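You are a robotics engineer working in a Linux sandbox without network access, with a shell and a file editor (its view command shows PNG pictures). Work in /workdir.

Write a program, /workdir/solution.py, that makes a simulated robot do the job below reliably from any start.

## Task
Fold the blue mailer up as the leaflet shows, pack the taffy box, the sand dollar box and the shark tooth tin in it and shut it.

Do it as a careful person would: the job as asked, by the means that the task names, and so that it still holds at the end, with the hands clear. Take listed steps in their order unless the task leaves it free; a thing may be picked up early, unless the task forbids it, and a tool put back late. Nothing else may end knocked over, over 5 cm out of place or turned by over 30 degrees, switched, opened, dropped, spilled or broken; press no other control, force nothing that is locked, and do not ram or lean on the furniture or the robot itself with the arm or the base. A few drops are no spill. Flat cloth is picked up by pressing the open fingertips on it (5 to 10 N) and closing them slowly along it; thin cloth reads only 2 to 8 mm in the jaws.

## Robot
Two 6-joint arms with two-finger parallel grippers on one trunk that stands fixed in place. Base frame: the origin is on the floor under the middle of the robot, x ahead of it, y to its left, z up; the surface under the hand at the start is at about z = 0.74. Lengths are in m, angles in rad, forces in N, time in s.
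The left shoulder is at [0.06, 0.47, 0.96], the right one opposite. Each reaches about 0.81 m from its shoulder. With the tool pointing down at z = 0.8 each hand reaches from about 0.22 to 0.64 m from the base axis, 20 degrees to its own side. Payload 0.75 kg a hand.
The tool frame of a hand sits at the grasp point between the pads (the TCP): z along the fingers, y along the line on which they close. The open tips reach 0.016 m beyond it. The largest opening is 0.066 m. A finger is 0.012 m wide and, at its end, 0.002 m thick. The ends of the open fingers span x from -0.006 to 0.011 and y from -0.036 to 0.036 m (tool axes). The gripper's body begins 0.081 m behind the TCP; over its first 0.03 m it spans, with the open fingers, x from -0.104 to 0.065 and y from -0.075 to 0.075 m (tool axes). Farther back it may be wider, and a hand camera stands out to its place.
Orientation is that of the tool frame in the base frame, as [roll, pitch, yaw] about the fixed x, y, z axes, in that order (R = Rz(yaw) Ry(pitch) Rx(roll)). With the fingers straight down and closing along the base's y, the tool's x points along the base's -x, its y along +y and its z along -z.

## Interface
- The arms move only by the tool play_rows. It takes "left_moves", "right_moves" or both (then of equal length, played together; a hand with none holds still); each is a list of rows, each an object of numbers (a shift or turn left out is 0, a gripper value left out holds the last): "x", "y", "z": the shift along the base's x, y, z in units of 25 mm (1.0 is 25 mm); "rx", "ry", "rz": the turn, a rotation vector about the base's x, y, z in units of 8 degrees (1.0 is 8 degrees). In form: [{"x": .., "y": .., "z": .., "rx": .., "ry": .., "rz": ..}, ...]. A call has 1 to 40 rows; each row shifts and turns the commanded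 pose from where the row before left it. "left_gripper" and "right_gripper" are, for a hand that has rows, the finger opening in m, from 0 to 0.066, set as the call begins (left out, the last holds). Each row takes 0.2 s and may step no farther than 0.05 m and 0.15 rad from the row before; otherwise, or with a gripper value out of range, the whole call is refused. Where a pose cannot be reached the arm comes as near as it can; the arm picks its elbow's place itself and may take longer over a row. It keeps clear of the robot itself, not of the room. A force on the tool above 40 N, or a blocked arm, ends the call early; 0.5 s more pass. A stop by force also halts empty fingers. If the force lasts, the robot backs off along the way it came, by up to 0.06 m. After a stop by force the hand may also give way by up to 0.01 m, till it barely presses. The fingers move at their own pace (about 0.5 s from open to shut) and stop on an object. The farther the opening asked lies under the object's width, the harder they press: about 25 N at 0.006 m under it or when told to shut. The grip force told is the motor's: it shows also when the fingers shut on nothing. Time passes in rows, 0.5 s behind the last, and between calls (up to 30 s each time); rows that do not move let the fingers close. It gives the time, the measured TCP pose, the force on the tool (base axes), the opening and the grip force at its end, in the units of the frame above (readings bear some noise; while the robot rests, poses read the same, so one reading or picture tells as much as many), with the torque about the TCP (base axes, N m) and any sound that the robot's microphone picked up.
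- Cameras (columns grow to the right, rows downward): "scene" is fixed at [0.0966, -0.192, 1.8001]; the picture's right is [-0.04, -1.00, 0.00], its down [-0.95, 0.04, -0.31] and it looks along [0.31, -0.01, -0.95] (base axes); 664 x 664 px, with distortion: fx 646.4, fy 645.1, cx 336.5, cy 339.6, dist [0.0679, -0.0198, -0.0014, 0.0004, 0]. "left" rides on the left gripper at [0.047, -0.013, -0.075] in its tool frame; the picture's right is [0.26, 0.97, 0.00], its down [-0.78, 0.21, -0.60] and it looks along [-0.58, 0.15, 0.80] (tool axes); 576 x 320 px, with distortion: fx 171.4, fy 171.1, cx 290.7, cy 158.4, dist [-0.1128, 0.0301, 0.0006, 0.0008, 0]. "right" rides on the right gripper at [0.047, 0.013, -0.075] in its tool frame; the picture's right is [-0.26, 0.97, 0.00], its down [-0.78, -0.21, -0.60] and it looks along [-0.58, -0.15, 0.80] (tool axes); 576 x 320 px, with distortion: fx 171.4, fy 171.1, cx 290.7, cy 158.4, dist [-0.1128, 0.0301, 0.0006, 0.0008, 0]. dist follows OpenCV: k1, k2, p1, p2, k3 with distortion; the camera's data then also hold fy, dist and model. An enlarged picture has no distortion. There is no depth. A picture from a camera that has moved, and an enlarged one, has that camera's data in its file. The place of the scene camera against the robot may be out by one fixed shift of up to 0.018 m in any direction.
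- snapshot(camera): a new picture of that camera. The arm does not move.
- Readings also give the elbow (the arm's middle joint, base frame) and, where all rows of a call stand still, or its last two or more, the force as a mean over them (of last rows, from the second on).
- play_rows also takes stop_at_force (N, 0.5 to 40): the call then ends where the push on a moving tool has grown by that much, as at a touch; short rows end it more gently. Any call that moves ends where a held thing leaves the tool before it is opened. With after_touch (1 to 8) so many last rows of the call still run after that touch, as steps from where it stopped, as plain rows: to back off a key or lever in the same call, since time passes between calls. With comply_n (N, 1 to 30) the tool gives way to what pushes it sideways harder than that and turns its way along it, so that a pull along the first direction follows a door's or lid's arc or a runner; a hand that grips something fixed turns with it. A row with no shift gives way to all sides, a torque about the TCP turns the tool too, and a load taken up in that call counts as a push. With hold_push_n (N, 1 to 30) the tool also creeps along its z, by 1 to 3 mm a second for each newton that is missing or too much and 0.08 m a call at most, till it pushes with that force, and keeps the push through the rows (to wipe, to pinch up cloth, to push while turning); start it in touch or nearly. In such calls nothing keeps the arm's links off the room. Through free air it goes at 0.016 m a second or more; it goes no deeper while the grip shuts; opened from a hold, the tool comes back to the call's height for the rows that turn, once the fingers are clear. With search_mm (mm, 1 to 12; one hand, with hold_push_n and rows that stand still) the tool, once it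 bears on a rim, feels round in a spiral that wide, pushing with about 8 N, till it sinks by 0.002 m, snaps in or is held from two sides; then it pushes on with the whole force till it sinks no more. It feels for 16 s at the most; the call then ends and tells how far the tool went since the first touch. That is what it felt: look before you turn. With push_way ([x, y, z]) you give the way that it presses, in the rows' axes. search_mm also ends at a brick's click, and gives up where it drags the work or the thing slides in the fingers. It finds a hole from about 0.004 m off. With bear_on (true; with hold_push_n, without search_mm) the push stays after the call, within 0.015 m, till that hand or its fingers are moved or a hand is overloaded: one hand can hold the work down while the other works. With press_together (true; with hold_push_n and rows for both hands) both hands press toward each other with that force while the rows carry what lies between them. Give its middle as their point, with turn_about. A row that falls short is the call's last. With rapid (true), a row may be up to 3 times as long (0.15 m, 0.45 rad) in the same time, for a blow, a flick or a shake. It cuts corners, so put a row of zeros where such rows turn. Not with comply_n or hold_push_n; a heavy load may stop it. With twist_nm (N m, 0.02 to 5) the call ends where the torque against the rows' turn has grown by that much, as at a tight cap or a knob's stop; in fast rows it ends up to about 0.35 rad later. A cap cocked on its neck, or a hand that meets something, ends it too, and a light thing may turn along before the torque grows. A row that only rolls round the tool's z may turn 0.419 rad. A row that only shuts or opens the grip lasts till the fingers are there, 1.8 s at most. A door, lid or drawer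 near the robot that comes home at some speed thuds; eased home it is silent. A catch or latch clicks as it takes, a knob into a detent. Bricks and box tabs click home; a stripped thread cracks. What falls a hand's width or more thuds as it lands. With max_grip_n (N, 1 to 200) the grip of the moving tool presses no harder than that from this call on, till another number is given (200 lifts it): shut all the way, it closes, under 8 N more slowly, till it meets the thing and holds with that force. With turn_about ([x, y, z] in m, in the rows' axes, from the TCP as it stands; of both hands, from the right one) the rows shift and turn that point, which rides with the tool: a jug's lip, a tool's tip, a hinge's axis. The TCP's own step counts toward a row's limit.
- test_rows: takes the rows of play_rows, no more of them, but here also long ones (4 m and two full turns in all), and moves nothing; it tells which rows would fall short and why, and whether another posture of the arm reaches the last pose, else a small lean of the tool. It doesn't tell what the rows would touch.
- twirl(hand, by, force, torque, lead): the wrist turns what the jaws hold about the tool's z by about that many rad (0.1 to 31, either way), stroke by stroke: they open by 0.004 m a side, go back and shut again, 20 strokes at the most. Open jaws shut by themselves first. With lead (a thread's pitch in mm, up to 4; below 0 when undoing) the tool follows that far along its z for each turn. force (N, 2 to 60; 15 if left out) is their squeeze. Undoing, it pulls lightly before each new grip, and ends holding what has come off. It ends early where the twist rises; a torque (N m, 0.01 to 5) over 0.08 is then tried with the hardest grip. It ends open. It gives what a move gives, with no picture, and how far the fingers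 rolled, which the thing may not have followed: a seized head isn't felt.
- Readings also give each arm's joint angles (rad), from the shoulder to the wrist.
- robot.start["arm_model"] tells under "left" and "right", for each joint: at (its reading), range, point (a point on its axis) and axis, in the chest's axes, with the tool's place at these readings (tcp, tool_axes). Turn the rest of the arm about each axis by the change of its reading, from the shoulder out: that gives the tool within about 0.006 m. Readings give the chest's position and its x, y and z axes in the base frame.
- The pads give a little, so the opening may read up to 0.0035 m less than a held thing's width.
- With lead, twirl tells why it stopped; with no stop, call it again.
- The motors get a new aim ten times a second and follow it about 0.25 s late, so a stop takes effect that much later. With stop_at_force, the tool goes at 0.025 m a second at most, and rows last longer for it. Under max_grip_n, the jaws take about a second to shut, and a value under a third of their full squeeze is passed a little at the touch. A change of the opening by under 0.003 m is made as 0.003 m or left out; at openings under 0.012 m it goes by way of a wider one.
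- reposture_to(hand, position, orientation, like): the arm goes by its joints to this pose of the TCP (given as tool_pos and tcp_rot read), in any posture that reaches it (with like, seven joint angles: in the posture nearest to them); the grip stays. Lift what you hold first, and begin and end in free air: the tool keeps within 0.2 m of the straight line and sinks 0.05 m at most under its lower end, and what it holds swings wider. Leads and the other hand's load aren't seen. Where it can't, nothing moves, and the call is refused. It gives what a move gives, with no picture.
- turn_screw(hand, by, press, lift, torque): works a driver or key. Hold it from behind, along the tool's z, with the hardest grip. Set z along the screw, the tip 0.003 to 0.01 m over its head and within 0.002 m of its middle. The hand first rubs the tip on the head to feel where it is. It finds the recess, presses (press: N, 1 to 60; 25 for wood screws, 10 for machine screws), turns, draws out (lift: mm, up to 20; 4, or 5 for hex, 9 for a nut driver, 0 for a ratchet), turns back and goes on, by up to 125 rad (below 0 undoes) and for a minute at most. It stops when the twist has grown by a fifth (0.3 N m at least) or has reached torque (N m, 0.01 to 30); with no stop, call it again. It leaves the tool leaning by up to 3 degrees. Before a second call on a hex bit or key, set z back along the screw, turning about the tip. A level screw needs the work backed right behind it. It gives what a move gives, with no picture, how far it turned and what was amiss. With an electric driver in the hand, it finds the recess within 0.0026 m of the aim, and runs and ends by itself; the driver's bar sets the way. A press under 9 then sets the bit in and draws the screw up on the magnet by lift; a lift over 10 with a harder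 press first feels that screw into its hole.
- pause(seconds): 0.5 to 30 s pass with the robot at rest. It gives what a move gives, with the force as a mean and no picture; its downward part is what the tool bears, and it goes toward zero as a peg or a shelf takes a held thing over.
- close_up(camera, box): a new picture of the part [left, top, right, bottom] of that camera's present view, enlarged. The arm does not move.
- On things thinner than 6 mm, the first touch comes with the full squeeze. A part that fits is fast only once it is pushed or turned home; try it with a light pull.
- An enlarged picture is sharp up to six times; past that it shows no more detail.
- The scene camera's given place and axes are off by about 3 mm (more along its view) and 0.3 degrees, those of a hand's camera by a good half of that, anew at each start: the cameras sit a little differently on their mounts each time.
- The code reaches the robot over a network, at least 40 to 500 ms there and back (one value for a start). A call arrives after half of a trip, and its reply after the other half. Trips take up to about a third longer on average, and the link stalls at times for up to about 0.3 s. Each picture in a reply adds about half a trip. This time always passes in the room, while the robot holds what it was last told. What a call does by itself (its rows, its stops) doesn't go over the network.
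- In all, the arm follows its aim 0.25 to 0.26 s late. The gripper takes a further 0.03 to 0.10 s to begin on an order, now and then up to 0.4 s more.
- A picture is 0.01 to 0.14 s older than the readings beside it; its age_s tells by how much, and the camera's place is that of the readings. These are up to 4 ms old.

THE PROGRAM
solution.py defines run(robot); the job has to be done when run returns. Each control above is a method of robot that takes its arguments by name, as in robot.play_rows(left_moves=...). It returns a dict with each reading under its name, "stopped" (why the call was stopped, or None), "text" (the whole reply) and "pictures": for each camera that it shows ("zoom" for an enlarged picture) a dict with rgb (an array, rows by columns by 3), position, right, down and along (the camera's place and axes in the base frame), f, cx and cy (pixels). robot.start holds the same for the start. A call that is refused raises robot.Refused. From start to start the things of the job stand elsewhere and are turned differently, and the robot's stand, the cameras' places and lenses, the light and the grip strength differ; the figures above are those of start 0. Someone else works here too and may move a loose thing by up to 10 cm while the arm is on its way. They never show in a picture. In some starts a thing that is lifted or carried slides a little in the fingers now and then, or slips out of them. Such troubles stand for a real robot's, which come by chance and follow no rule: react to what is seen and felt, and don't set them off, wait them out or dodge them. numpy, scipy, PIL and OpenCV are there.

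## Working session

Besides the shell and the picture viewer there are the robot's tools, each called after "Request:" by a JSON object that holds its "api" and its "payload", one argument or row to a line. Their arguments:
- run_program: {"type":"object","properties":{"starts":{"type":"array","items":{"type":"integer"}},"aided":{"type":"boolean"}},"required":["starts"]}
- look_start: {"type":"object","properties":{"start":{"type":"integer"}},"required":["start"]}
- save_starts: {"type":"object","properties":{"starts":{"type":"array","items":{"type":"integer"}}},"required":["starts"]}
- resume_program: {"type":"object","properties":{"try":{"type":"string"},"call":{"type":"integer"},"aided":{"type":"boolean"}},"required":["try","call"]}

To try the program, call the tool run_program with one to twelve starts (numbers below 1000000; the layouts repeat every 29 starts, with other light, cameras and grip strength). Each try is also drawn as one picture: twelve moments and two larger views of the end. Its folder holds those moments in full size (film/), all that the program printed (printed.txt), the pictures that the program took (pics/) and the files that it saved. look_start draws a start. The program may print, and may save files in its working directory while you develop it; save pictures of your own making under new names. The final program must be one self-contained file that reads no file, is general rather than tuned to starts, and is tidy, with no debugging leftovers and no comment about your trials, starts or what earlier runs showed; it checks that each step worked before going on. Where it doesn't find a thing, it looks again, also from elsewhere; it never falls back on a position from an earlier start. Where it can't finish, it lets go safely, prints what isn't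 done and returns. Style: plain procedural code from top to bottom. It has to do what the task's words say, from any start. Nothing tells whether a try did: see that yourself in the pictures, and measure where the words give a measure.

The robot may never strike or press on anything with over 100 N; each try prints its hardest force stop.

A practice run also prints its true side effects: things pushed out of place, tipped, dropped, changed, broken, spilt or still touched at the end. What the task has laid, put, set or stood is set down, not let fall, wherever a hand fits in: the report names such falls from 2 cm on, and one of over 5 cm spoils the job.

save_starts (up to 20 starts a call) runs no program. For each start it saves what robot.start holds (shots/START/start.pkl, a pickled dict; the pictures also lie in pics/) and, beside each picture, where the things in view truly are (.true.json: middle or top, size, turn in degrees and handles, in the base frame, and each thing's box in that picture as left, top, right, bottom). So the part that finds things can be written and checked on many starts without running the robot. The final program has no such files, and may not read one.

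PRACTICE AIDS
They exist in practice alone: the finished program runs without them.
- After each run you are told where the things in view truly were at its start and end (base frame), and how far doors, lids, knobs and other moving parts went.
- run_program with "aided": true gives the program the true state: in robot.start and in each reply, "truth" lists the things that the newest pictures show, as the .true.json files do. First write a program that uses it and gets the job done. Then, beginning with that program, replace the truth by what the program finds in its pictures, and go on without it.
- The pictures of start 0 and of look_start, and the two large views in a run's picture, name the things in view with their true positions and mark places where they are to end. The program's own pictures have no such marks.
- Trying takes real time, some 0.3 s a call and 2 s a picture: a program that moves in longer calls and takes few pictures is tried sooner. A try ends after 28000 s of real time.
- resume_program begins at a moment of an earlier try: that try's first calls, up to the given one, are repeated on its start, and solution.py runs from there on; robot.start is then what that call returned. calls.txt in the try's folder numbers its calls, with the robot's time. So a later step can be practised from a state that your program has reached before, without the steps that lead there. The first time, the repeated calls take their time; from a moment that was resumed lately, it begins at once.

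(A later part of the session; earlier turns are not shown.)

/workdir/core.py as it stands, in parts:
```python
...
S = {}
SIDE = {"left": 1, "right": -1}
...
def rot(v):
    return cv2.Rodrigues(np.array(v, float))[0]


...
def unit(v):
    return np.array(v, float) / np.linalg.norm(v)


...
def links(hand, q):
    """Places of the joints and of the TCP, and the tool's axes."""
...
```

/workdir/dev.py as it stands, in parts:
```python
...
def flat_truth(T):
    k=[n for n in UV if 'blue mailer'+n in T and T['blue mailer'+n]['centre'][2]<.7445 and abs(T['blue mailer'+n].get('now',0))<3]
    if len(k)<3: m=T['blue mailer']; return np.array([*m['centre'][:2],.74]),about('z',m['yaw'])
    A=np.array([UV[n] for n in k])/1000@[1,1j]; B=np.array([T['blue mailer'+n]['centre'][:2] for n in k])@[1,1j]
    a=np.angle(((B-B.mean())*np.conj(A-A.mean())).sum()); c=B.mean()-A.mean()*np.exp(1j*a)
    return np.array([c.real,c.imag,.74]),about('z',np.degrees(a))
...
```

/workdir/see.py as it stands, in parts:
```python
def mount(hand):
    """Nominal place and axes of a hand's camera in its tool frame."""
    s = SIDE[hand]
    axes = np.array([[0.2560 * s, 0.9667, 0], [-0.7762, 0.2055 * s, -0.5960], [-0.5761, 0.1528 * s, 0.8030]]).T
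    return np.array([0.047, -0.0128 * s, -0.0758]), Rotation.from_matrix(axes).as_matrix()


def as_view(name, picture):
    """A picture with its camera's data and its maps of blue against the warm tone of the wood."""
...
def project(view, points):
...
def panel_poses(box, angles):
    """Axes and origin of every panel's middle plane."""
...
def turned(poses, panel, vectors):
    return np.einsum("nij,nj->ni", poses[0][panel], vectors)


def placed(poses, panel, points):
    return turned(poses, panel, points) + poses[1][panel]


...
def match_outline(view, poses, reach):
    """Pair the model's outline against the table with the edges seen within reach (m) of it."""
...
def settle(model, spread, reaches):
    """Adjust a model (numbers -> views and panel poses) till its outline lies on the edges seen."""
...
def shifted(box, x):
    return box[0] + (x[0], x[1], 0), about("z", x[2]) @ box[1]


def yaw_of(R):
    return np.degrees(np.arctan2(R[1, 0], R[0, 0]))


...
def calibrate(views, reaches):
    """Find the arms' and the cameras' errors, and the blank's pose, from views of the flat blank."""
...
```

Request:
{"api": "run_program", "payload": {
  "starts": [0,9,12,15,21,5],
  "aided": true
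}}

```text
start 0: the program ran to its end; ended at 91 s after 56 calls; force stops 0; side effects: none; picture: runs/052_start0/film.png
truly, at the start (base frame, m): blue mailer middle [0.372, -0.078, 0.741], turned -104.0 degrees; taffy box middle [0.661, 0.109, 0.748], turned -152.0 degrees; blue mailer inside top [0.376, -0.079, 0.743], turned -104.0 degrees; sand dollar box middle [0.573, -0.296, 0.748], turned 48.0 degrees; shark tooth tin middle [0.446, -0.342, 0.748], turned -26.0 degrees; blue mailer right back ear middle [0.422, -0.202, 0.741], turned to 0.0 degrees (shut 90.0, open 0.0); blue mailer right lid wing middle [0.503, -0.213, 0.741], turned to 0.0 degrees (shut 90.0, open 0.0); blue mailer right inner wall middle [0.327, -0.253, 0.741], turned to -0.0 degrees (shut 90.0, open 0.0); blue mailer right wall top middle [0.335, -0.223, 0.741], turned to -0.0 degrees (shut 90.0, open 0.0); blue mailer right outer wall middle [0.343, -0.192, 0.741], turned to -0.0 degrees (shut 90.0, open 0.0); blue mailer left front ear middle [0.323, 0.046, 0.741], turned to -0.0 degrees (shut 90.0, open 0.0); blue mailer front wall middle [0.295, -0.058, 0.741], turned to 0.0 degrees (shut 90.0, open 0.0); blue mailer left outer wall middle [0.402, 0.036, 0.741], turned to -0.0 degrees (shut 90.0, open 0.0); blue mailer left wall top middle [0.41, 0.067, 0.741], turned to -0.0 degrees (shut 90.0, open 0.0); blue mailer left inner wall middle [0.418, 0.098, 0.741], turned to -0.0 degrees (shut 90.0, open 0.0); blue mailer lid middle [0.527, -0.118, 0.741], turned to -0.0 degrees (shut 90.0, open 0.0)
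truly, at the end (base frame, m): blue mailer middle [0.372, -0.078, 0.741], turned -104.0 degrees; taffy box middle [0.661, 0.109, 0.748], turned -152.0 degrees; blue mailer inside top [0.376, -0.079, 0.743], turned -104.0 degrees; sand dollar box middle [0.573, -0.296, 0.748], turned 48.0 degrees; shark tooth tin middle [0.446, -0.342, 0.748], turned -26.0 degrees; blue mailer right inner wall middle [0.327, -0.253, 0.741], turned to -0.0 degrees (shut 90.0, open 0.0); blue mailer right wall top middle [0.335, -0.223, 0.741], turned to -0.0 degrees (shut 90.0, open 0.0); blue mailer right back ear middle [0.422, -0.202, 0.741], turned to 0.0 degrees (shut 90.0, open 0.0); blue mailer right outer wall middle [0.343, -0.192, 0.741], turned to -0.0 degrees (shut 90.0, open 0.0); blue mailer right lid wing middle [0.503, -0.213, 0.741], turned to 0.0 degrees (shut 90.0, open 0.0); blue mailer right front ear middle [0.269, -0.162, 0.741], turned to -0.0 degrees (shut 90.0, open 0.0); blue mailer left inner wall middle [0.418, 0.098, 0.741], turned to -0.0 degrees (shut 90.0, open 0.0); blue mailer back wall middle [0.451, -0.098, 0.741], turned to -0.0 degrees (shut 90.0, open 0.0); blue mailer lid middle [0.527, -0.118, 0.741], turned to -0.0 degrees (shut 90.0, open 0.0); blue mailer left wall top middle [0.41, 0.067, 0.741], turned to -0.0 degrees (shut 90.0, open 0.0); blue mailer tuck flap middle [0.6, -0.136, 0.741], turned to -0.0 degrees (shut 90.0, open 0.0)
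truly, parts that move: blue mailer right back ear turns from 90 (shut) to 0 (open) degrees: 0 at the start, 0 to 0 on the way, 0 at the end; blue mailer right lid wing turns from 90 (shut) to 0 (open) degrees: 0 at the start, 0 to 0 on the way, 0 at the end; blue mailer right inner wall turns from 90 (shut) to 0 (open) degrees: -0 at the start, -0 to -0 on the way, -0 at the end; blue mailer right wall top turns from 90 (shut) to 0 (open) degrees: -0 at the start, -0 to -0 on the way, -0 at the end; blue mailer right outer wall turns from 90 (shut) to 0 (open) degrees: -0 at the start, -0 to -0 on the way, -0 at the end; blue mailer left front ear turns from 90 (shut) to 0 (open) degrees: -0 at the start, -0 to -0 on the way, -0 at the end; blue mailer front wall turns from 90 (shut) to 0 (open) degrees: 0 at the start, 0 to 0 on the way, 0 at the end; blue mailer left outer wall turns from 90 (shut) to 0 (open) degrees: -0 at the start, -0 to -0 on the way, -0 at the end

start 9: the program ran to its end; ended at 106 s after 59 calls; force stops 0; side effects: none; picture: runs/052_start9/film.png
truly, at the start (base frame, m): blue mailer middle [0.362, 0.032, 0.741], turned -91.0 degrees; taffy box middle [0.652, 0.281, 0.748], turned 78.0 degrees; blue mailer inside top [0.366, 0.032, 0.743], turned -91.0 degrees; sand dollar box middle [0.52, -0.211, 0.748], turned -166.0 degrees; shark tooth tin middle [0.434, -0.257, 0.748], turned 108.0 degrees; blue mailer right inner wall middle [0.359, -0.15, 0.741], turned to -0.0 degrees (shut 90.0, open 0.0); blue mailer right wall top middle [0.36, -0.118, 0.741], turned to -0.0 degrees (shut 90.0, open 0.0); blue mailer right outer wall middle [0.36, -0.086, 0.741], turned to -0.0 degrees (shut 90.0, open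 0.0); blue mailer right front ear middle [0.281, -0.075, 0.741], turned to -0.0 degrees (shut 90.0, open 0.0); blue mailer right back ear middle [0.439, -0.077, 0.741], turned to 0.0 degrees (shut 90.0, open 0.0); blue mailer left front ear middle [0.284, 0.14, 0.741], turned to -0.0 degrees (shut 90.0, open 0.0); blue mailer front wall middle [0.281, 0.033, 0.741], turned to 0.0 degrees (shut 90.0, open 0.0); blue mailer left outer wall middle [0.363, 0.149, 0.741], turned to -0.0 degrees (shut 90.0, open 0.0); blue mailer left wall top middle [0.364, 0.182, 0.741], turned to -0.0 degrees (shut 90.0, open 0.0); blue mailer right lid wing middle [0.52, -0.068, 0.741], turned to 0.0 degrees (shut 90.0, open 0.0); blue mailer left inner wall middle [0.364, 0.213, 0.741], turned to -0.0 degrees (shut 90.0, open 0.0)
truly, at the end (base frame, m): blue mailer middle [0.362, 0.032, 0.741], turned -91.0 degrees; taffy box middle [0.652, 0.281, 0.748], turned 78.0 degrees; blue mailer inside top [0.366, 0.032, 0.743], turned -91.0 degrees; sand dollar box middle [0.52, -0.211, 0.748], turned -166.0 degrees; shark tooth tin middle [0.434, -0.257, 0.748], turned 108.0 degrees; blue mailer left inner wall middle [0.364, 0.213, 0.741], turned to -0.0 degrees (shut 90.0, open 0.0); blue mailer left wall top middle [0.364, 0.182, 0.741], turned to -0.0 degrees (shut 90.0, open 0.0); blue mailer right inner wall middle [0.359, -0.15, 0.741], turned to -0.0 degrees (shut 90.0, open 0.0); blue mailer left outer wall middle [0.363, 0.149, 0.741], turned to -0.0 degrees (shut 90.0, open 0.0); blue mailer left back ear middle [0.442, 0.138, 0.741], turned to 0.0 degrees (shut 90.0, open 0.0); blue mailer right wall top middle [0.36, -0.118, 0.741], turned to -0.0 degrees (shut 90.0, open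 0.0); blue mailer left front ear middle [0.284, 0.14, 0.741], turned to -0.0 degrees (shut 90.0, open 0.0); blue mailer left lid wing middle [0.523, 0.128, 0.741], turned to 0.0 degrees (shut 90.0, open 0.0); blue mailer right outer wall middle [0.36, -0.086, 0.741], turned to -0.0 degrees (shut 90.0, open 0.0); leaflet middle [0.722, -0.297, 0.873], turned -101.0 degrees; blue mailer right back ear middle [0.439, -0.077, 0.741], turned to 0.0 degrees (shut 90.0, open 0.0)
truly, parts that move: blue mailer right inner wall turns from 90 (shut) to 0 (open) degrees: -0 at the start, -0 to -0 on the way, -0 at the end; blue mailer right wall top turns from 90 (shut) to 0 (open) degrees: -0 at the start, -0 to -0 on the way, -0 at the end; blue mailer right outer wall turns from 90 (shut) to 0 (open) degrees: -0 at the start, -0 to -0 on the way, -0 at the end; blue mailer right front ear turns from 90 (shut) to 0 (open) degrees: -0 at the start, -0 to -0 on the way, -0 at the end; blue mailer right back ear turns from 90 (shut) to 0 (open) degrees: 0 at the start, 0 to 0 on the way, 0 at the end; blue mailer left front ear turns from 90 (shut) to 0 (open) degrees: -0 at the start, -0 to -0 on the way, -0 at the end; blue mailer front wall turns from 90 (shut) to 0 (open) degrees: 0 at the start, 0 to 0 on the way, 0 at the end; blue mailer left outer wall turns from 90 (shut) to 0 (open) degrees: -0 at the start, -0 to -0 on the way, -0 at the end

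start 12: the program ran to its end; ended at 90 s after 59 calls; force stops 0; side effects: none; picture: runs/052_start12/film.png
truly, at the start (base frame, m): blue mailer middle [0.296, 0.047, 0.741], turned -63.0 degrees; taffy box middle [0.592, 0.244, 0.748], turned 80.0 degrees; blue mailer inside top [0.3, 0.049, 0.743], turned -63.0 degrees; sand dollar box middle [0.388, -0.417, 0.748], turned 104.0 degrees; shark tooth tin middle [0.583, -0.136, 0.748], turned -14.0 degrees; blue mailer left back ear middle [0.317, 0.179, 0.741], turned to 0.0 degrees (shut 90.0, open 0.0); blue mailer back wall middle [0.368, 0.084, 0.741], turned to -0.0 degrees (shut 90.0, open 0.0); blue mailer left outer wall middle [0.242, 0.151, 0.741], turned to -0.0 degrees (shut 90.0, open 0.0); blue mailer left lid wing middle [0.393, 0.207, 0.741], turned to 0.0 degrees (shut 90.0, open 0.0); blue mailer lid middle [0.438, 0.12, 0.741], turned to -0.0 degrees (shut 90.0, open 0.0); blue mailer left wall top middle [0.227, 0.18, 0.741], turned to -0.0 degrees (shut 90.0, open 0.0); blue mailer left inner wall middle [0.213, 0.208, 0.741], turned to -0.0 degrees (shut 90.0, open 0.0); blue mailer left front ear middle [0.177, 0.106, 0.741], turned to -0.0 degrees (shut 90.0, open 0.0); blue mailer front wall middle [0.225, 0.01, 0.741], turned to 0.0 degrees (shut 90.0, open 0.0); blue mailer right back ear middle [0.416, -0.012, 0.741], turned to 0.0 degrees (shut 90.0, open 0.0); blue mailer tuck flap middle [0.505, 0.155, 0.741], turned to -0.0 degrees (shut 90.0, open 0.0)
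truly, at the end (base frame, m): blue mailer middle [0.296, 0.047, 0.741], turned -63.0 degrees; taffy box middle [0.592, 0.244, 0.748], turned 80.0 degrees; blue mailer inside top [0.3, 0.049, 0.743], turned -63.0 degrees; sand dollar box middle [0.388, -0.417, 0.748], turned 104.0 degrees; shark tooth tin middle [0.583, -0.136, 0.748], turned -14.0 degrees; blue mailer left lid wing middle [0.393, 0.207, 0.741], turned to 0.0 degrees (shut 90.0, open 0.0); blue mailer left back ear middle [0.317, 0.179, 0.741], turned to 0.0 degrees (shut 90.0, open 0.0); leaflet middle [0.661, -0.401, 0.873], turned -86.0 degrees; blue mailer left inner wall middle [0.213, 0.208, 0.741], turned to -0.0 degrees (shut 90.0, open 0.0); blue mailer tuck flap middle [0.505, 0.155, 0.741], turned to -0.0 degrees (shut 90.0, open 0.0); blue mailer left wall top middle [0.227, 0.18, 0.741], turned to -0.0 degrees (shut 90.0, open 0.0); blue mailer lid middle [0.438, 0.12, 0.741], turned to -0.0 degrees (shut 90.0, open 0.0); blue mailer right inner wall middle [0.38, -0.114, 0.741], turned to -0.0 degrees (shut 90.0, open 0.0); blue mailer left outer wall middle [0.242, 0.151, 0.741], turned to -0.0 degrees (shut 90.0, open 0.0); blue mailer right wall top middle [0.365, -0.086, 0.741], turned to -0.0 degrees (shut 90.0, open 0.0); blue mailer back wall middle [0.368, 0.084, 0.741], turned to -0.0 degrees (shut 90.0, open 0.0)
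truly, parts that move: blue mailer left back ear turns from 90 (shut) to 0 (open) degrees: 0 at the start, 0 to 0 on the way, 0 at the end; blue mailer back wall turns from 90 (shut) to 0 (open) degrees: -0 at the start, -0 to -0 on the way, -0 at the end; blue mailer left outer wall turns from 90 (shut) to 0 (open) degrees: -0 at the start, -0 to -0 on the way, -0 at the end; blue mailer left lid wing turns from 90 (shut) to 0 (open) degrees: 0 at the start, 0 to 0 on the way, 0 at the end; blue mailer lid turns from 90 (shut) to 0 (open) degrees: -0 at the start, -0 to -0 on the way, -0 at the end; blue mailer left wall top turns from 90 (shut) to 0 (open) degrees: -0 at the start, -0 to -0 on the way, -0 at the end; blue mailer left inner wall turns from 90 (shut) to 0 (open) degrees: -0 at the start, -0 to -0 on the way, -0 at the end; blue mailer left front ear turns from 90 (shut) to 0 (open) degrees: -0 at the start, -0 to -0 on the way, -0 at the end

start 15: the program ran to its end; ended at 92 s after 59 calls; force stops 0; side effects: none; picture: runs/052_start15/film.png
truly, at the start (base frame, m): blue mailer middle [0.354, 0.026, 0.741], turned -38.0 degrees; taffy box middle [0.326, 0.311, 0.748], turned -83.0 degrees; blue mailer inside top [0.356, 0.029, 0.743], turned -38.0 degrees; sand dollar box middle [0.502, -0.181, 0.748], turned -9.0 degrees; shark tooth tin middle [0.64, -0.259, 0.748], turned 79.0 degrees; blue mailer left lid wing middle [0.374, 0.213, 0.741], turned to 0.0 degrees (shut 90.0, open 0.0); blue mailer left back ear middle [0.317, 0.155, 0.741], turned to 0.0 degrees (shut 90.0, open 0.0); blue mailer lid middle [0.451, 0.152, 0.741], turned to -0.0 degrees (shut 90.0, open 0.0); blue mailer back wall middle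 [0.403, 0.09, 0.741], turned to -0.0 degrees (shut 90.0, open 0.0); blue mailer tuck flap middle [0.497, 0.212, 0.741], turned to -0.0 degrees (shut 90.0, open 0.0); blue mailer left outer wall middle [0.261, 0.098, 0.741], turned to -0.0 degrees (shut 90.0, open 0.0); blue mailer left wall top middle [0.235, 0.118, 0.741], turned to -0.0 degrees (shut 90.0, open 0.0); blue mailer left inner wall middle [0.21, 0.137, 0.741], turned to -0.0 degrees (shut 90.0, open 0.0); blue mailer right lid wing middle [0.529, 0.093, 0.741], turned to 0.0 degrees (shut 90.0, open 0.0); blue mailer right back ear middle [0.487, 0.023, 0.741], turned to 0.0 degrees (shut 90.0, open 0.0); blue mailer left front ear middle [0.22, 0.03, 0.741], turned to -0.0 degrees (shut 90.0, open 0.0)
truly, at the end (base frame, m): blue mailer middle [0.354, 0.026, 0.741], turned -38.0 degrees; taffy box middle [0.326, 0.311, 0.748], turned -83.0 degrees; blue mailer inside top [0.356, 0.029, 0.743], turned -38.0 degrees; sand dollar box middle [0.502, -0.181, 0.748], turned -9.0 degrees; shark tooth tin middle [0.64, -0.259, 0.748], turned 79.0 degrees; blue mailer left lid wing middle [0.374, 0.213, 0.741], turned to 0.0 degrees (shut 90.0, open 0.0); blue mailer tuck flap middle [0.497, 0.212, 0.741], turned to -0.0 degrees (shut 90.0, open 0.0); blue mailer lid middle [0.451, 0.152, 0.741], turned to -0.0 degrees (shut 90.0, open 0.0); blue mailer left back ear middle [0.317, 0.155, 0.741], turned to 0.0 degrees (shut 90.0, open 0.0); blue mailer right front ear middle [0.39, -0.102, 0.741], turned to -0.0 degrees (shut 90.0, open 0.0); blue mailer back wall middle [0.403, 0.09, 0.741], turned to -0.0 degrees (shut 90.0, open 0.0); blue mailer left inner wall middle [0.21, 0.137, 0.741], turned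 to -0.0 degrees (shut 90.0, open 0.0); blue mailer left wall top middle [0.235, 0.118, 0.741], turned to -0.0 degrees (shut 90.0, open 0.0); blue mailer right inner wall middle [0.497, -0.085, 0.741], turned to -0.0 degrees (shut 90.0, open 0.0); blue mailer left outer wall middle [0.261, 0.098, 0.741], turned to -0.0 degrees (shut 90.0, open 0.0); blue mailer right lid wing middle [0.529, 0.093, 0.741], turned to 0.0 degrees (shut 90.0, open 0.0)
truly, parts that move: blue mailer left lid wing turns from 90 (shut) to 0 (open) degrees: 0 at the start, 0 to 0 on the way, 0 at the end; blue mailer left back ear turns from 90 (shut) to 0 (open) degrees: 0 at the start, 0 to 0 on the way, 0 at the end; blue mailer lid turns from 90 (shut) to 0 (open) degrees: -0 at the start, -0 to -0 on the way, -0 at the end; blue mailer back wall turns from 90 (shut) to 0 (open) degrees: -0 at the start, -0 to -0 on the way, -0 at the end; blue mailer tuck flap turns from 90 (shut) to 0 (open) degrees: -0 at the start, -0 to -0 on the way, -0 at the end; blue mailer left outer wall turns from 90 (shut) to 0 (open) degrees: -0 at the start, -0 to -0 on the way, -0 at the end; blue mailer left wall top turns from 90 (shut) to 0 (open) degrees: -0 at the start, -0 to -0 on the way, -0 at the end; blue mailer left inner wall turns from 90 (shut) to 0 (open) degrees: -0 at the start, -0 to -0 on the way, -0 at the end

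start 21: the program ran to its end; ended at 86 s after 59 calls; force stops 0; side effects: none; picture: runs/052_start21/film.png
truly, at the start (base frame, m): blue mailer middle [0.264, -0.03, 0.741], turned -103.0 degrees; taffy box middle [0.466, 0.211, 0.748], turned 27.0 degrees; blue mailer inside top [0.268, -0.031, 0.743], turned -103.0 degrees; sand dollar box middle [0.434, -0.297, 0.748], turned 170.0 degrees; shark tooth tin middle [0.342, -0.385, 0.748], turned 59.0 degrees; blue mailer left back ear middle [0.364, 0.057, 0.741], turned to 0.0 degrees (shut 90.0, open 0.0); blue mailer back wall middle [0.342, -0.048, 0.741], turned to -0.0 degrees (shut 90.0, open 0.0); blue mailer left lid wing middle [0.441, 0.03, 0.741], turned to 0.0 degrees (shut 90.0, open 0.0); blue mailer left outer wall middle [0.289, 0.084, 0.741], turned to -0.0 degrees (shut 90.0, open 0.0); blue mailer lid middle [0.419, -0.065, 0.741], turned to -0.0 degrees (shut 90.0, open 0.0); blue mailer left wall top middle [0.297, 0.116, 0.741], turned to -0.0 degrees (shut 90.0, open 0.0); blue mailer left inner wall middle [0.303, 0.146, 0.741], turned to -0.0 degrees (shut 90.0, open 0.0); blue mailer left front ear middle [0.21, 0.092, 0.741], turned to -0.0 degrees (shut 90.0, open 0.0); blue mailer front wall middle [0.185, -0.013, 0.741], turned to 0.0 degrees (shut 90.0, open 0.0); blue mailer right back ear middle [0.317, -0.153, 0.741], turned to 0.0 degrees (shut 90.0, open 0.0); blue mailer tuck flap middle [0.493, -0.082, 0.741], turned to -0.0 degrees (shut 90.0, open 0.0)
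truly, at the end (base frame, m): blue mailer middle [0.264, -0.03, 0.741], turned -103.0 degrees; taffy box middle [0.466, 0.211, 0.748], turned 27.0 degrees; blue mailer inside top [0.268, -0.031, 0.743], turned -103.0 degrees; sand dollar box middle [0.434, -0.297, 0.748], turned 170.0 degrees; shark tooth tin middle [0.342, -0.385, 0.748], turned 59.0 degrees; leaflet middle [0.639, -0.382, 0.873], turned -75.0 degrees; blue mailer right lid wing middle [0.398, -0.161, 0.741], turned to 0.0 degrees (shut 90.0, open 0.0); blue mailer right back ear middle [0.317, -0.153, 0.741], turned to 0.0 degrees (shut 90.0, open 0.0); blue mailer right inner wall middle [0.224, -0.207, 0.741], turned to -0.0 degrees (shut 90.0, open 0.0); blue mailer left inner wall middle [0.303, 0.146, 0.741], turned to -0.0 degrees (shut 90.0, open 0.0); blue mailer right wall top middle [0.231, -0.177, 0.741], turned to -0.0 degrees (shut 90.0, open 0.0); blue mailer right outer wall middle [0.238, -0.145, 0.741], turned to -0.0 degrees (shut 90.0, open 0.0); blue mailer left wall top middle [0.297, 0.116, 0.741], turned to -0.0 degrees (shut 90.0, open 0.0); blue mailer left outer wall middle [0.289, 0.084, 0.741], turned to -0.0 degrees (shut 90.0, open 0.0); blue mailer lid middle [0.419, -0.065, 0.741], turned to -0.0 degrees (shut 90.0, open 0.0); blue mailer tuck flap middle [0.493, -0.082, 0.741], turned to -0.0 degrees (shut 90.0, open 0.0)
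truly, parts that move: blue mailer left back ear turns from 90 (shut) to 0 (open) degrees: 0 at the start, 0 to 0 on the way, 0 at the end; blue mailer back wall turns from 90 (shut) to 0 (open) degrees: -0 at the start, -0 to -0 on the way, -0 at the end; blue mailer left lid wing turns from 90 (shut) to 0 (open) degrees: 0 at the start, 0 to 0 on the way, 0 at the end; blue mailer left outer wall turns from 90 (shut) to 0 (open) degrees: -0 at the start, -0 to -0 on the way, -0 at the end; blue mailer lid turns from 90 (shut) to 0 (open) degrees: -0 at the start, -0 to -0 on the way, -0 at the end; blue mailer left wall top turns from 90 (shut) to 0 (open) degrees: -0 at the start, -0 to -0 on the way, -0 at the end; blue mailer left inner wall turns from 90 (shut) to 0 (open) degrees: -0 at the start, -0 to -0 on the way, -0 at the end; blue mailer left front ear turns from 90 (shut) to 0 (open) degrees: -0 at the start, -0 to -0 on the way, -0 at the end

start 5: the program ran to its end; ended at 82 s after 59 calls; force stops 0; side effects: none; picture: runs/052_start5/film.png
truly, at the start (base frame, m): blue mailer middle [0.347, 0.17, 0.741], turned -59.0 degrees; taffy box middle [0.558, 0.411, 0.748], turned -7.0 degrees; blue mailer inside top [0.351, 0.172, 0.743], turned -59.0 degrees; sand dollar box middle [0.571, -0.111, 0.748], turned 136.0 degrees; shark tooth tin middle [0.551, 0.046, 0.748], turned 118.0 degrees; blue mailer right front ear middle [0.335, 0.037, 0.741], turned to -0.0 degrees (shut 90.0, open 0.0); blue mailer right inner wall middle [0.441, 0.015, 0.741], turned to -0.0 degrees (shut 90.0, open 0.0); blue mailer right wall top middle [0.425, 0.042, 0.741], turned to -0.0 degrees (shut 90.0, open 0.0); blue mailer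 right outer wall middle [0.408, 0.069, 0.741], turned to -0.0 degrees (shut 90.0, open 0.0); blue mailer left back ear middle [0.359, 0.303, 0.741], turned to 0.0 degrees (shut 90.0, open 0.0); blue mailer left outer wall middle [0.286, 0.27, 0.741], turned to -0.0 degrees (shut 90.0, open 0.0); blue mailer left lid wing middle [0.433, 0.336, 0.741], turned to 0.0 degrees (shut 90.0, open 0.0); blue mailer front wall middle [0.279, 0.128, 0.741], turned to 0.0 degrees (shut 90.0, open 0.0); blue mailer left wall top middle [0.27, 0.298, 0.741], turned to -0.0 degrees (shut 90.0, open 0.0); blue mailer back wall middle [0.416, 0.212, 0.741], turned to -0.0 degrees (shut 90.0, open 0.0); blue mailer left inner wall middle [0.253, 0.325, 0.741], turned to -0.0 degrees (shut 90.0, open 0.0)
truly, at the end (base frame, m): blue mailer middle [0.347, 0.17, 0.741], turned -59.0 degrees; taffy box middle [0.558, 0.411, 0.748], turned -7.0 degrees; blue mailer inside top [0.351, 0.172, 0.743], turned -59.0 degrees; sand dollar box middle [0.571, -0.111, 0.748], turned 136.0 degrees; shark tooth tin middle [0.551, 0.046, 0.748], turned 118.0 degrees; blue mailer left lid wing middle [0.433, 0.336, 0.741], turned to 0.0 degrees (shut 90.0, open 0.0); blue mailer left back ear middle [0.359, 0.303, 0.741], turned to 0.0 degrees (shut 90.0, open 0.0); blue mailer left wall top middle [0.27, 0.298, 0.741], turned to -0.0 degrees (shut 90.0, open 0.0); blue mailer left outer wall middle [0.286, 0.27, 0.741], turned to -0.0 degrees (shut 90.0, open 0.0); blue mailer lid middle [0.484, 0.252, 0.741], turned to -0.0 degrees (shut 90.0, open 0.0); blue mailer left inner wall middle [0.253, 0.325, 0.741], turned to -0.0 degrees (shut 90.0, open 0.0); blue mailer back wall middle [0.416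, 0.212, 0.741], turned to -0.0 degrees (shut 90.0, open 0.0); blue mailer tuck flap middle [0.548, 0.291, 0.741], turned to -0.0 degrees (shut 90.0, open 0.0); blue mailer left front ear middle [0.224, 0.221, 0.741], turned to -0.0 degrees (shut 90.0, open 0.0); blue mailer right lid wing middle [0.535, 0.169, 0.741], turned to 0.0 degrees (shut 90.0, open 0.0); blue mailer right back ear middle [0.47, 0.119, 0.741], turned to 0.0 degrees (shut 90.0, open 0.0)
truly, parts that move: blue mailer right front ear turns from 90 (shut) to 0 (open) degrees: -0 at the start, -0 to -0 on the way, -0 at the end; blue mailer right inner wall turns from 90 (shut) to 0 (open) degrees: -0 at the start, -0 to -0 on the way, -0 at the end; blue mailer right wall top turns from 90 (shut) to 0 (open) degrees: -0 at the start, -0 to -0 on the way, -0 at the end; blue mailer right outer wall turns from 90 (shut) to 0 (open) degrees: -0 at the start, -0 to -0 on the way, -0 at the end; blue mailer left back ear turns from 90 (shut) to 0 (open) degrees: 0 at the start, 0 to 0 on the way, 0 at the end; blue mailer left outer wall turns from 90 (shut) to 0 (open) degrees: -0 at the start, -0 to -0 on the way, -0 at the end; blue mailer left lid wing turns from 90 (shut) to 0 (open) degrees: 0 at the start, 0 to 0 on the way, 0 at the end; blue mailer front wall turns from 90 (shut) to 0 (open) degrees: 0 at the start, 0 to 0 on the way, 0 at the end
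```

```bash
cd /workdir; for d in $(ls -d runs/* | sort -V | tail -6); do echo $d; cat $d/log.txt; grep -A12 Traceback $d/printed.txt | tail -5; done
```

```text
runs/052_start0
search off (-0.9 -16.3) 0.5
cal1 off (1.0 1.0) -0.0 0.23 [197, 145, 213, 181, 163, 211, 227]
cal2 off (-1.2 2.2) 0.1 0.26 0.013 [199, 145, 214, 182, 163, 213, 227, 131, 120, 102, 133, 110, 51, 110, 130, 90, 87, 95, 164, 124, 126, 115, 79, 134, 99]
left [-1.6  0.2 -0.2  4.5  0.   1.3] [-0.4 -1.2  0.5] [ 0.1   0.11 -0.25] [ 0.5 -0.8 -0.9] [-0.05 -0.15  0.01]
right [ 0.2  0.3  0.2 -1.3  0.9  2. ] [ 0.5  1.2 -0. ] [-0.04 -0.26  0.03] [-0.7 -0.1  1.1] [-0.04 -0.25  0.01]
scene [-9.6103 -0.1067 -6.6792 -0.0044  2.7953 -1.6641]
no grasp taffy box [0.661, 0.109, 0.748]
sand dollar box right 0.0
shark tooth tin right 0.0
CKPT cal 56
real time 95.60311722755432
runs/052_start5
search off (7.4 -13.4) 1.2
cal1 off (-1.8 2.4) -0.0 0.22 [92, 174, 151, 192, 136, 135, 223]
cal2 off (0.2 1.9) -0.4 0.25 0.016 [92, 175, 153, 192, 137, 136, 223, 80, 86, 121, 74, 91, 92, 81, 113, 172, 89, 149, 94, 140, 157, 29, 52, 126, 41]
left [ 1.2  0.4 -0.3 -3.5  1.8  1. ] [ 0.8  0.8 -0.1] [-0.18 -0.11  0.2 ] [-0.3  0.5  0.5] [-0.21  0.    0.  ]
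right [ 0.9  0.2 -0.1 -1.8 -0.7 -1.3] [-0.7 -0.8 -0.1] [ 0.   -0.06  0.14] [-0.6 -0.2 -1.7] [ 0.17 -0.41 -0.01]
scene [-6.2964 -3.773  -4.0554 -0.7271 -0.6557  5.1585]
taffy box left 0.0
sand dollar box right 15.0
shark tooth tin left 20.0
CKPT cal 59
real time 84.70158982276917
runs/052_start9
search off (1.4 -1.4) -0.8
cal1 off (0.0 1.7) 0.2 0.23 [167, 195, 165, 188, 217, 212, 227]
cal2 off (-1.9 0.6) 0.3 0.25 0.013 [168, 195, 166, 190, 219, 214, 227, 75, 118, 101, 99, 131, 102, 120, 112, 98, 73, 98, 156, 132, 132, 115, 125, 82, 89]
left [ 0.6  0.5 -0.1 -3.2 -0.4  0.6] [-0.2  1.1  1.1] [ 0.08 -0.41  0.1 ] [-1.2 -0.2 -1.1] [-0.2  -0.07  0.01]
right [-0.6  0.  -0.   1.2  1.1 -1.9] [ 0.2 -1.2  0.4] [ 0.07  0.06 -0.09] [ 1.  -0.2 -3.8] [-0.16 -0.09 -0.  ]
scene [-3.6529  2.6639 -6.6054 -1.1644 -1.761  -5.781 ]
taffy box left 11.0
sand dollar box right 0.0
shark tooth tin right 0.0
CKPT cal 59
real time 105.44375467300415
runs/052_start12
search off (9.9 13.4) 1.5
cal1 off (-2.1 -4.6) -0.3 0.2 [127, 180, 181, 144, 157, 171, 177]
cal2 off (-0.4 -3.5) -0.5 0.24 0.016 [127, 181, 179, 144, 156, 171, 177, 119, 74, 90, 103, 132, 91, 137, 114, 83, 93, 87, 140, 155, 121, 151, 92, 61, 90]
left [ 0.4  0.  -0.4 -0.4  0.5 -2.2] [ 0.4 -0.1 -0. ] [-0.08  0.28  0.07] [-1.8  0.2  0.3] [-0.07  0.04 -0.01]
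right [ 0.4  0.4  0.3 -0.3 -2.6  2.3] [-0.4 -0.   0.5] [-0.15 -0.56  0.07] [-0.1  2.4  1.1] [ 0.1  -0.24 -0.01]
scene [-1.9063  8.6466 -5.0844 -2.4298 -1.9572  5.3084]
taffy box left 0.0
sand dollar box right 0.0
shark tooth tin right 10.0
CKPT cal 59
real time 95.92392706871033
runs/052_start15
search off (3.1 -6.1) 0.3
cal1 off (-1.2 -0.4) 0.1 0.23 [130, 214, 167, 166, 176, 208, 221]
cal2 off (-0.2 1.0) 0.0 0.25 0.014 [131, 213, 168, 167, 176, 209, 221, 135, 86, 100, 93, 138, 153, 100, 128, 103, 105, 153, 146, 146, 164, 70, 86, 102, 75]
left [ 0.5  0.2 -0.1 -2.   0.2 -0.9] [0.3 0.7 0.4] [-0.11 -0.07  0.08] [-0.7  1.3 -1.5] [-0.09 -0.08 -0.01]
right [-0.1 -0.1  0.4  0.2 -0.2  0.4] [-0.2 -0.7 -0. ] [-0.06 -0.21 -0.01] [-0.9  1.9 -0.1] [-0.06 -0.16 -0.02]
scene [-12.9916  -2.0315  -0.2431  -3.5178  -0.9301   5.3893]
taffy box left 0.0
sand dollar box right 0.0
shark tooth tin right 10.0
CKPT cal 59
real time 99.43202304840088
runs/052_start21
search off (-10.5 -1.4) -1.7
cal1 off (-0.6 -5.6) 0.2 0.29 [145, 133, 136, 163, 171, 154, 165]
cal2 off (0.9 -6.2) 0.0 0.39 0.041 [142, 131, 135, 161, 171, 151, 165, 131, 102, 90, 73, 113, 118, 51, 90, 75, 62, 108, 136, 74, 114, 96, 82, 115, 74]
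left [-0.3  0.8 -0.3  1.5 -1.5  0.2] [ 0.2 -2.1  0.8] [-0.08 -0.19 -0.05] [-1.   0.8 -0.3] [-0.28 -0.06 -0.  ]
right [ 1.   0.5 -0.9 -3.7 -0.6  0.7] [-0.3  2.1 -1.1] [0.03 0.19 0.15] [-0.6  1.2 -0.8] [-0.11 -0.09 -0.01]
scene [  5.7963   4.3686 -10.3466  -0.1537  -0.3924   2.2997]
taffy box left 0.0
sand dollar box right 0.0
shark tooth tin right 0.0
CKPT cal 59
real time 91.16062045097351
```

```bash
cd /workdir && cat > t7.py <<'EOF'
import pickle,json,numpy as np,cv2,time,glob,sys
for f in 'core.py dev.py act.py see.py start.py'.split(): exec(open(f).read())
def load(path):
    d=pickle.load(open(path,'rb')); V=[]
    for v in d['views']:
        if 'q' in v: S['arm']={v['name']:{'q':v['q']}}
        V.append(as_view(v['name'],v))
    S.update(box=d['box'],angles=d['angles'],error=d['error']); return V,d
tp0=true_pose
def torques(hand,q):
    P,R=links(hand,q); across=np.array([-np.sin(q[0]),np.cos(q[0]),0]); fore=unit(P[4]-P[3])
    axes=np.array([[0,0,1],across,across,fore,R@[np.sin(q[5]),np.cos(q[5]),0],R[:,2]])
    M=[(1,.8,(P[1]+P[2])/2),(2,.35,(P[2]+P[3])/2),(3,.4,(P[3]+P[4])/2),(4,.12,P[4]+.04*R[:,2]),(5,.6,P[4]+.11*R[:,2])]
    return np.array([sum(m*9.8*np.cross(c-P[j],[0,0,-1])@axes[j] for k,m,c in M if k>=j) for j in range(6)])
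def true_pose(hand,q,error=None):
    e=S['error'][hand] if error is None else error
    if len(e)>18:
        key=(hand,q.tobytes())
        if key not in C: C[key]=torques(hand,q)
        q=q+e[18:24]*C[key]+e[24:30]*(q-[0,.3,1.5,0,1.2,0])
    return tp0(hand,q,e)
C={}
def corrected(view, error=None):
    name = view["name"]; e = S["error"][name] if error is None else error
    if name == "scene": return dict(view, position=view["position"] + e[:3], axes=rot(e[3:]) @ view["axes"])
    p, R = true_pose(name, view["q"], e); place, axes = mount(name)
    return dict(view, position=p + R @ (place + e[12:15]), axes=R @ rot(e[15:18]) @ axes, f=view['f']*(1+e[30]), fy=view['fy']*(1+e[30]))
def cal(views,comp,gain,base=.001,f=1e-6):
    arm = np.r_[np.radians([0.5, 0.7, 0.7, 3, 3, 3]), [base] * 3, [0.0035] * 3, [0.002] * 3, [0.0035] * 3,comp*np.array([1e-3,1,1,4,4,1e-3]),[gain]*6,f]; n=len(arm)
    spread = np.r_[arm, arm, [0.01] * 3, [0.005] * 3, 0.05, 0.05, 20]
    errors = lambda x: {"left": x[:n], "right": x[n:2*n], "scene": x[2*n:2*n+6]}
    model = lambda x: ([corrected(view, errors(x)[view["name"]]) for view in views], panel_poses(shifted(S["box"], x[-3:]), {}))
    x, miss, matches = settle(model, spread, (.03,.02,.012,.006,.003,.003))
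    return errors(x),shifted(S['box'],x[-3:]),miss
if __name__=='__main__':
  for p in sorted(glob.glob('runs/052*/v01_cal.pkl')):
    V,d=load(p); c,M=flat_truth(d['truth']); print(p)
    for tag,a in (('base',(1e-9,1e-9)),('comp',(.004,1e-9)),('gain',(1e-9,.01)),('f',(1e-9,1e-9,.001,.01))):
        e,b,miss=cal(V,*a); print('  ',tag,((b[0]-c)*1e3).round(1)[:2],round(yaw_of(b[1])-yaw_of(M),1),np.median(miss).round(3),(miss>1.5).mean().round(3),*[(e[h][{'comp':slice(19,23),'gain':slice(24,30),'f':slice(30,31),'base':slice(12,15)}[tag]]*1e3).round(1) for h in SIDE])
EOF
time python3 t7.py
```

```text
runs/052_start0/v01_cal.pkl
   base [-2.4 -0.6] -0.1 0.257 0.012 [ 0.5 -0.8 -0.9] [-0.7 -0.1  1.1]
   comp [-2.5 -0.5] -0.2 0.25 0.013 [ 0.1  0.3 -0.5 -2.2] [ 0.   0.3 -0.1 -3.2]
   gain [-1.7  0.3] -0.1 0.255 0.012 [ 0.3  0.2 -0.2 -0.9 -0.  -0.4] [-5.6 -1.8  0.2  0.9  1.8 -1.4]
   f [-2.4 -0.6] -0.1 0.258 0.012 [0.1] [0.2]
runs/052_start12/v01_cal.pkl
   base [3.2 1.3] 0.5 0.242 0.016 [-1.8  0.2  0.3] [-0.1  2.4  1.1]
   comp [3.1 1.3] 0.5 0.234 0.015 [ 0.5  0.8  0.8 -0.8] [ 0.3  0.6 -3.7 -4.1]
   gain [3.2 1.4] 0.4 0.223 0.015 [-2.3 -1.8 -3.6 -0.5 -1.1 -1.1] [-2.8 -1.  -1.8  1.8  0.  -0.4]
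   f [3.2 1.3] 0.5 0.239 0.015 [0.3] [1.2]
runs/052_start15/v01_cal.pkl
   base [-0.5 -0.9] -0.0 0.251 0.014 [-0.7  1.3 -1.5] [-0.9  1.9 -0.1]
   comp [-0.8 -0.9] 0.0 0.237 0.014 [ 0.6  0.3  1.4 -0.6] [  0.2   0.2  -3.5 -11.1]
   gain [-1.  -0.5] -0.0 0.239 0.013 [-1.3 -0.1 -2.8 -0.8 -1.2  0.1] [-2.6  1.4  1.6  1.8  3.9  0. ]
   f [-0.5 -0.9] -0.0 0.248 0.013 [-0.7] [3.]
runs/052_start21/v01_cal.pkl
   base [ 6.3 -0.5] -0.0 0.39 0.041 [-1.   0.8 -0.3] [-0.6  1.2 -0.8]
   comp [5.7 0. ] -0.1 0.377 0.023 [ 0.8 -0.5  7.5 -0.5] [0.4 4.9 9.7 9.1]
   gain [ 7.1 -0.3] 0.0 0.355 0.016 [-3.4  1.9  1.6 -4.9 -0.6 -2.7] [-6.7 -7.2 -8.8 -4.7 -9.  -1.9]
   f [ 6.3 -0.5] -0.0 0.387 0.036 [-4.5] [-4.2]
runs/052_start5/v01_cal.pkl
   base [-1.7 -0.9] 0.4 0.252 0.016 [-0.3  0.5  0.5] [-0.6 -0.2 -1.7]
   comp [-2.2 -0.5] 0.4 0.242 0.014 [ 0.8  1.3 -1.2 -0.8] [ 0.4 -0.4 -1.   1.6]
   gain [-1.9 -0.6] 0.4 0.231 0.013 [-3.1 -2.1 -4.5  0.7 -0.7 -1.7] [-0.5  2.4  0.5  0.7 -2.  -0.2]
   f [-1.7 -0.9] 0.4 0.252 0.016 [1.1] [-0.1]
runs/052_start9/v01_cal.pkl
   base [-0.6 -1.9] -0.3 0.252 0.013 [-1.2 -0.2 -1.1] [ 1.  -0.2 -3.8]
   comp [-0.7 -1.6] -0.3 0.239 0.014 [ 0.5 -1.5 -3.2 -0.7] [ 0.1 -0.2 -1.2 -2.1]
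   gain [-1.  -1.5] -0.2 0.238 0.013 [-1.2 -0.9 -2.2  2.2  0.7 -0. ] [-1.6 -1.2 -1.7  0.8 -0.1 -0.1]
   f [-0.6 -1.9] -0.3 0.251 0.013 [1.] [-0.1]
real	1m8.126s
user	1m21.466s
sys	0m0.170s
```

```bash
cd /workdir && cat > t8.py <<'EOF'
exec(open('t7.py').read().split("if __name__")[0])
for i in (0,5,9,12,15,21):
    st=pickle.load(open(f'shots/{i}/start.pkl','rb')); T=json.load(open(f'shots/{i}/pics/000_scene.true.json'))['things'][0]
    print(i,st['chest position'],np.round(st['chest axes'],3).ravel(),T['size'],T['foot_top_z'],[ (round(st['pictures'][h]['f']),np.round(st['pictures'][h]['dist'][:2],2)) for h in SIDE])
V,d=load('runs/052_start21/v01_cal.pkl'); c,M=flat_truth(d['truth'])
miss,m=calibrate(V,(.03,.02,.012,.006,.003,.003)); k=0
for v,x in zip(V,m):
    r=miss[k:k+len(x[0])]; k+=len(r); print(v['name'],len(r),np.median(r).round(2),np.degrees(v.get('q',0)).round(),v.get('age_s'))
for a in ((.004,.01,.001),(1e-9,1e-9,.006)):
    e,b,miss=cal(V,*a); print(((b[0]-c)*1e3).round(1)[:2],np.median(miss).round(3),[(e[h][6:9]*1e3).round(1) for h in SIDE])
EOF
python3 t8.py
```

```text
0 [-0.0001, 0.0001, 0.9598] [1. 0. 0. 0. 1. 0. 0. 0. 1.] [0.176, 0.103, 0.003] [0.74, 0.743] [(171, array([-0.11,  0.03])), (171, array([-0.11,  0.03]))]
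5 [0.0001, 0.0001, 0.9601] [ 1. -0.  0.  0.  1.  0.  0.  0.  1.] [0.176, 0.103, 0.003] [0.74, 0.743] [(171, array([-0.11,  0.03])), (171, array([-0.11,  0.03]))]
9 [0.0001, -0.0001, 0.96] [ 1. -0.  0.  0.  1.  0.  0.  0.  1.] [0.176, 0.103, 0.003] [0.74, 0.743] [(171, array([-0.11,  0.03])), (171, array([-0.11,  0.03]))]
12 [0.0002, -0.0001, 0.9602] [1. 0. 0. 0. 1. 0. 0. 0. 1.] [0.176, 0.103, 0.003] [0.74, 0.743] [(171, array([-0.11,  0.03])), (171, array([-0.11,  0.03]))]
15 [-0.0001, 0.0, 0.96] [1. 0. 0. 0. 1. 0. 0. 0. 1.] [0.176, 0.103, 0.003] [0.74, 0.743] [(171, array([-0.11,  0.03])), (171, array([-0.11,  0.03]))]
21 [0.0, -0.0, 0.96] [1. 0. 0. 0. 1. 0. 0. 0. 1.] [0.176, 0.103, 0.003] [0.74, 0.743] [(171, array([-0.11,  0.03])), (171, array([-0.11,  0.03]))]Traceback (most recent call last):
  File "/workdir/t8.py", line 6, in <module>
    miss,m=calibrate(V,(.03,.02,.012,.006,.003,.003)); k=0
           ~~~~~~~~~^^^^^^^^^^^^^^^^^^^^^^^^^^^^^^^^^
  File "<string>", line 233, in calibrate
  File "<string>", line 198, in settle
  File "<string>", line 231, in <lambda>
  File "<string>", line 27, in corrected
IndexError: index 30 is out of bounds for axis 0 with size 18
```

```bash
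cd /workdir && cat > t8.py <<'EOF'
exec(open('t7.py').read().split("if __name__")[0])
V,d=load('runs/052_start21/v01_cal.pkl'); c,M=flat_truth(d['truth'])
for a in ((.004,.01,.001),(1e-9,1e-9,.006)):
    e,b,miss=cal(V,*a); print(((b[0]-c)*1e3).round(1)[:2],np.median(miss).round(3),[(e[h][6:9]*1e3).round(1) for h in SIDE])
e,b,miss=cal(V,1e-9,1e-9); poses=panel_poses(b,{}); ims=[]
for i,v in enumerate(V):
    v=corrected(v,e[v['name']]); pa,pt,px,sc=match_outline(v,poses,.004); q=project(v,placed(poses,pa,pt)); r=((q-px)*sc).sum(1)
    out=turned(poses,pa,pt*0+[1,0,0])
    print(v['name'],len(r),'mean %.2f med|r| %.2f'%(np.median(r),np.median(abs(r))),np.degrees(v.get('q',0)).round(),v.get('age_s'))
    if i in (0,3,8,12,17,22):
        im=cv2.resize(v['rgb'][:,:,::-1],None,fx=2,fy=2,interpolation=cv2.INTER_CUBIC)
        for a,b2 in zip(q,px): cv2.line(im,tuple(np.int32(a*2+1)),tuple(np.int32((a+(b2-a)*15)*2+1)),(0,0,255),1)
        ims.append(im)
cv2.imwrite('m0.png',cv2.resize(np.vstack([np.hstack(ims[i:i+2]) for i in (0,2,4)]),None,fx=.7,fy=.7,interpolation=cv2.INTER_AREA))
EOF
python3 t8.py
```

```text
[ 7.4 -0.3] 0.323 [array([ 0.2, -1.5,  0.3]), array([-0.3,  1.5, -0.5])]
[ 5.9 -2. ] 0.389 [array([ 1.2, -3.8,  2.4]), array([-2.7,  2.5, -3.8])]
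left 144 mean -0.34 med|r| 0.68 [-18.   1. 109. -41.  64.  89.] 0.073
right 132 mean -0.59 med|r| 0.67 [ 18.   1. 108.  40.  63. -88.] 0.105
left 136 mean 0.48 med|r| 0.75 [-18.   1. 108. -12.  67.  76.] 0.105
right 161 mean -0.22 med|r| 0.50 [ 18.   1. 108.  12.  68. -76.] 0.103
left 171 mean -0.10 med|r| 0.25 [-18.   1. 109.  14.  76.  68.] 0.094
right 151 mean -0.22 med|r| 0.36 [ 18.   1. 108. -14.  76. -68.] 0.092
scene 165 mean -0.05 med|r| 0.14 0.0 0.107
left 131 mean -0.20 med|r| 0.38 [-38.  49.  69. -34.  86.  -1.] 0.092
left 102 mean -0.28 med|r| 0.41 [-54.  50.  57.  -6.  92. -29.] 0.091
left 90 mean -0.13 med|r| 0.20 [-61.  45.  61.  -8.  67.  24.] 0.087
left 73 mean -0.02 med|r| 0.16 [-63.  43.  71.  11.  39.   5.] 0.095
left 113 mean -0.06 med|r| 0.50 [-55.  45.  60. -14.  59.  10.] 0.08
left 118 mean 0.03 med|r| 0.24 [-52.  51.  55. -18. 103.  14.] 0.099
left 51 mean -0.22 med|r| 0.32 [-51.  38.  75.   8.  65. -49.] 0.086
left 90 mean 0.26 med|r| 0.37 [-49.  41.  67.  -8.  61. -42.] 0.094
left 75 mean 0.22 med|r| 0.52 [-61.  59.  39.   8.  70. -33.] 0.102
right 62 mean -0.71 med|r| 0.96 [46. 38. 75.  3. 67.  7.] 0.105
right 108 mean -0.06 med|r| 0.22 [51. 42. 74. 23. 66. 17.] 0.08
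right 136 mean 0.05 med|r| 0.80 [ 55.  28.  91.  -2.  72. -26.] 0.089
right 74 mean -0.06 med|r| 0.32 [ 44.  56.  43.  14.  85. -39.] 0.075
right 114 mean 0.03 med|r| 0.31 [ 57.  31.  93. -28.  70.  -4.] 0.094
right 96 mean 0.10 med|r| 0.40 [ 52.  39.  73. -10.  85.  -5.] 0.102
right 82 mean -0.04 med|r| 0.32 [ 49.  45.  66.  33.  82. -24.] 0.088
right 115 mean 0.41 med|r| 0.46 [43. 38. 81. 43. 74. -6.] 0.106
right 74 mean -0.31 med|r| 0.82 [ 45.  40.  71.   3.  70. -32.] 0.092
```

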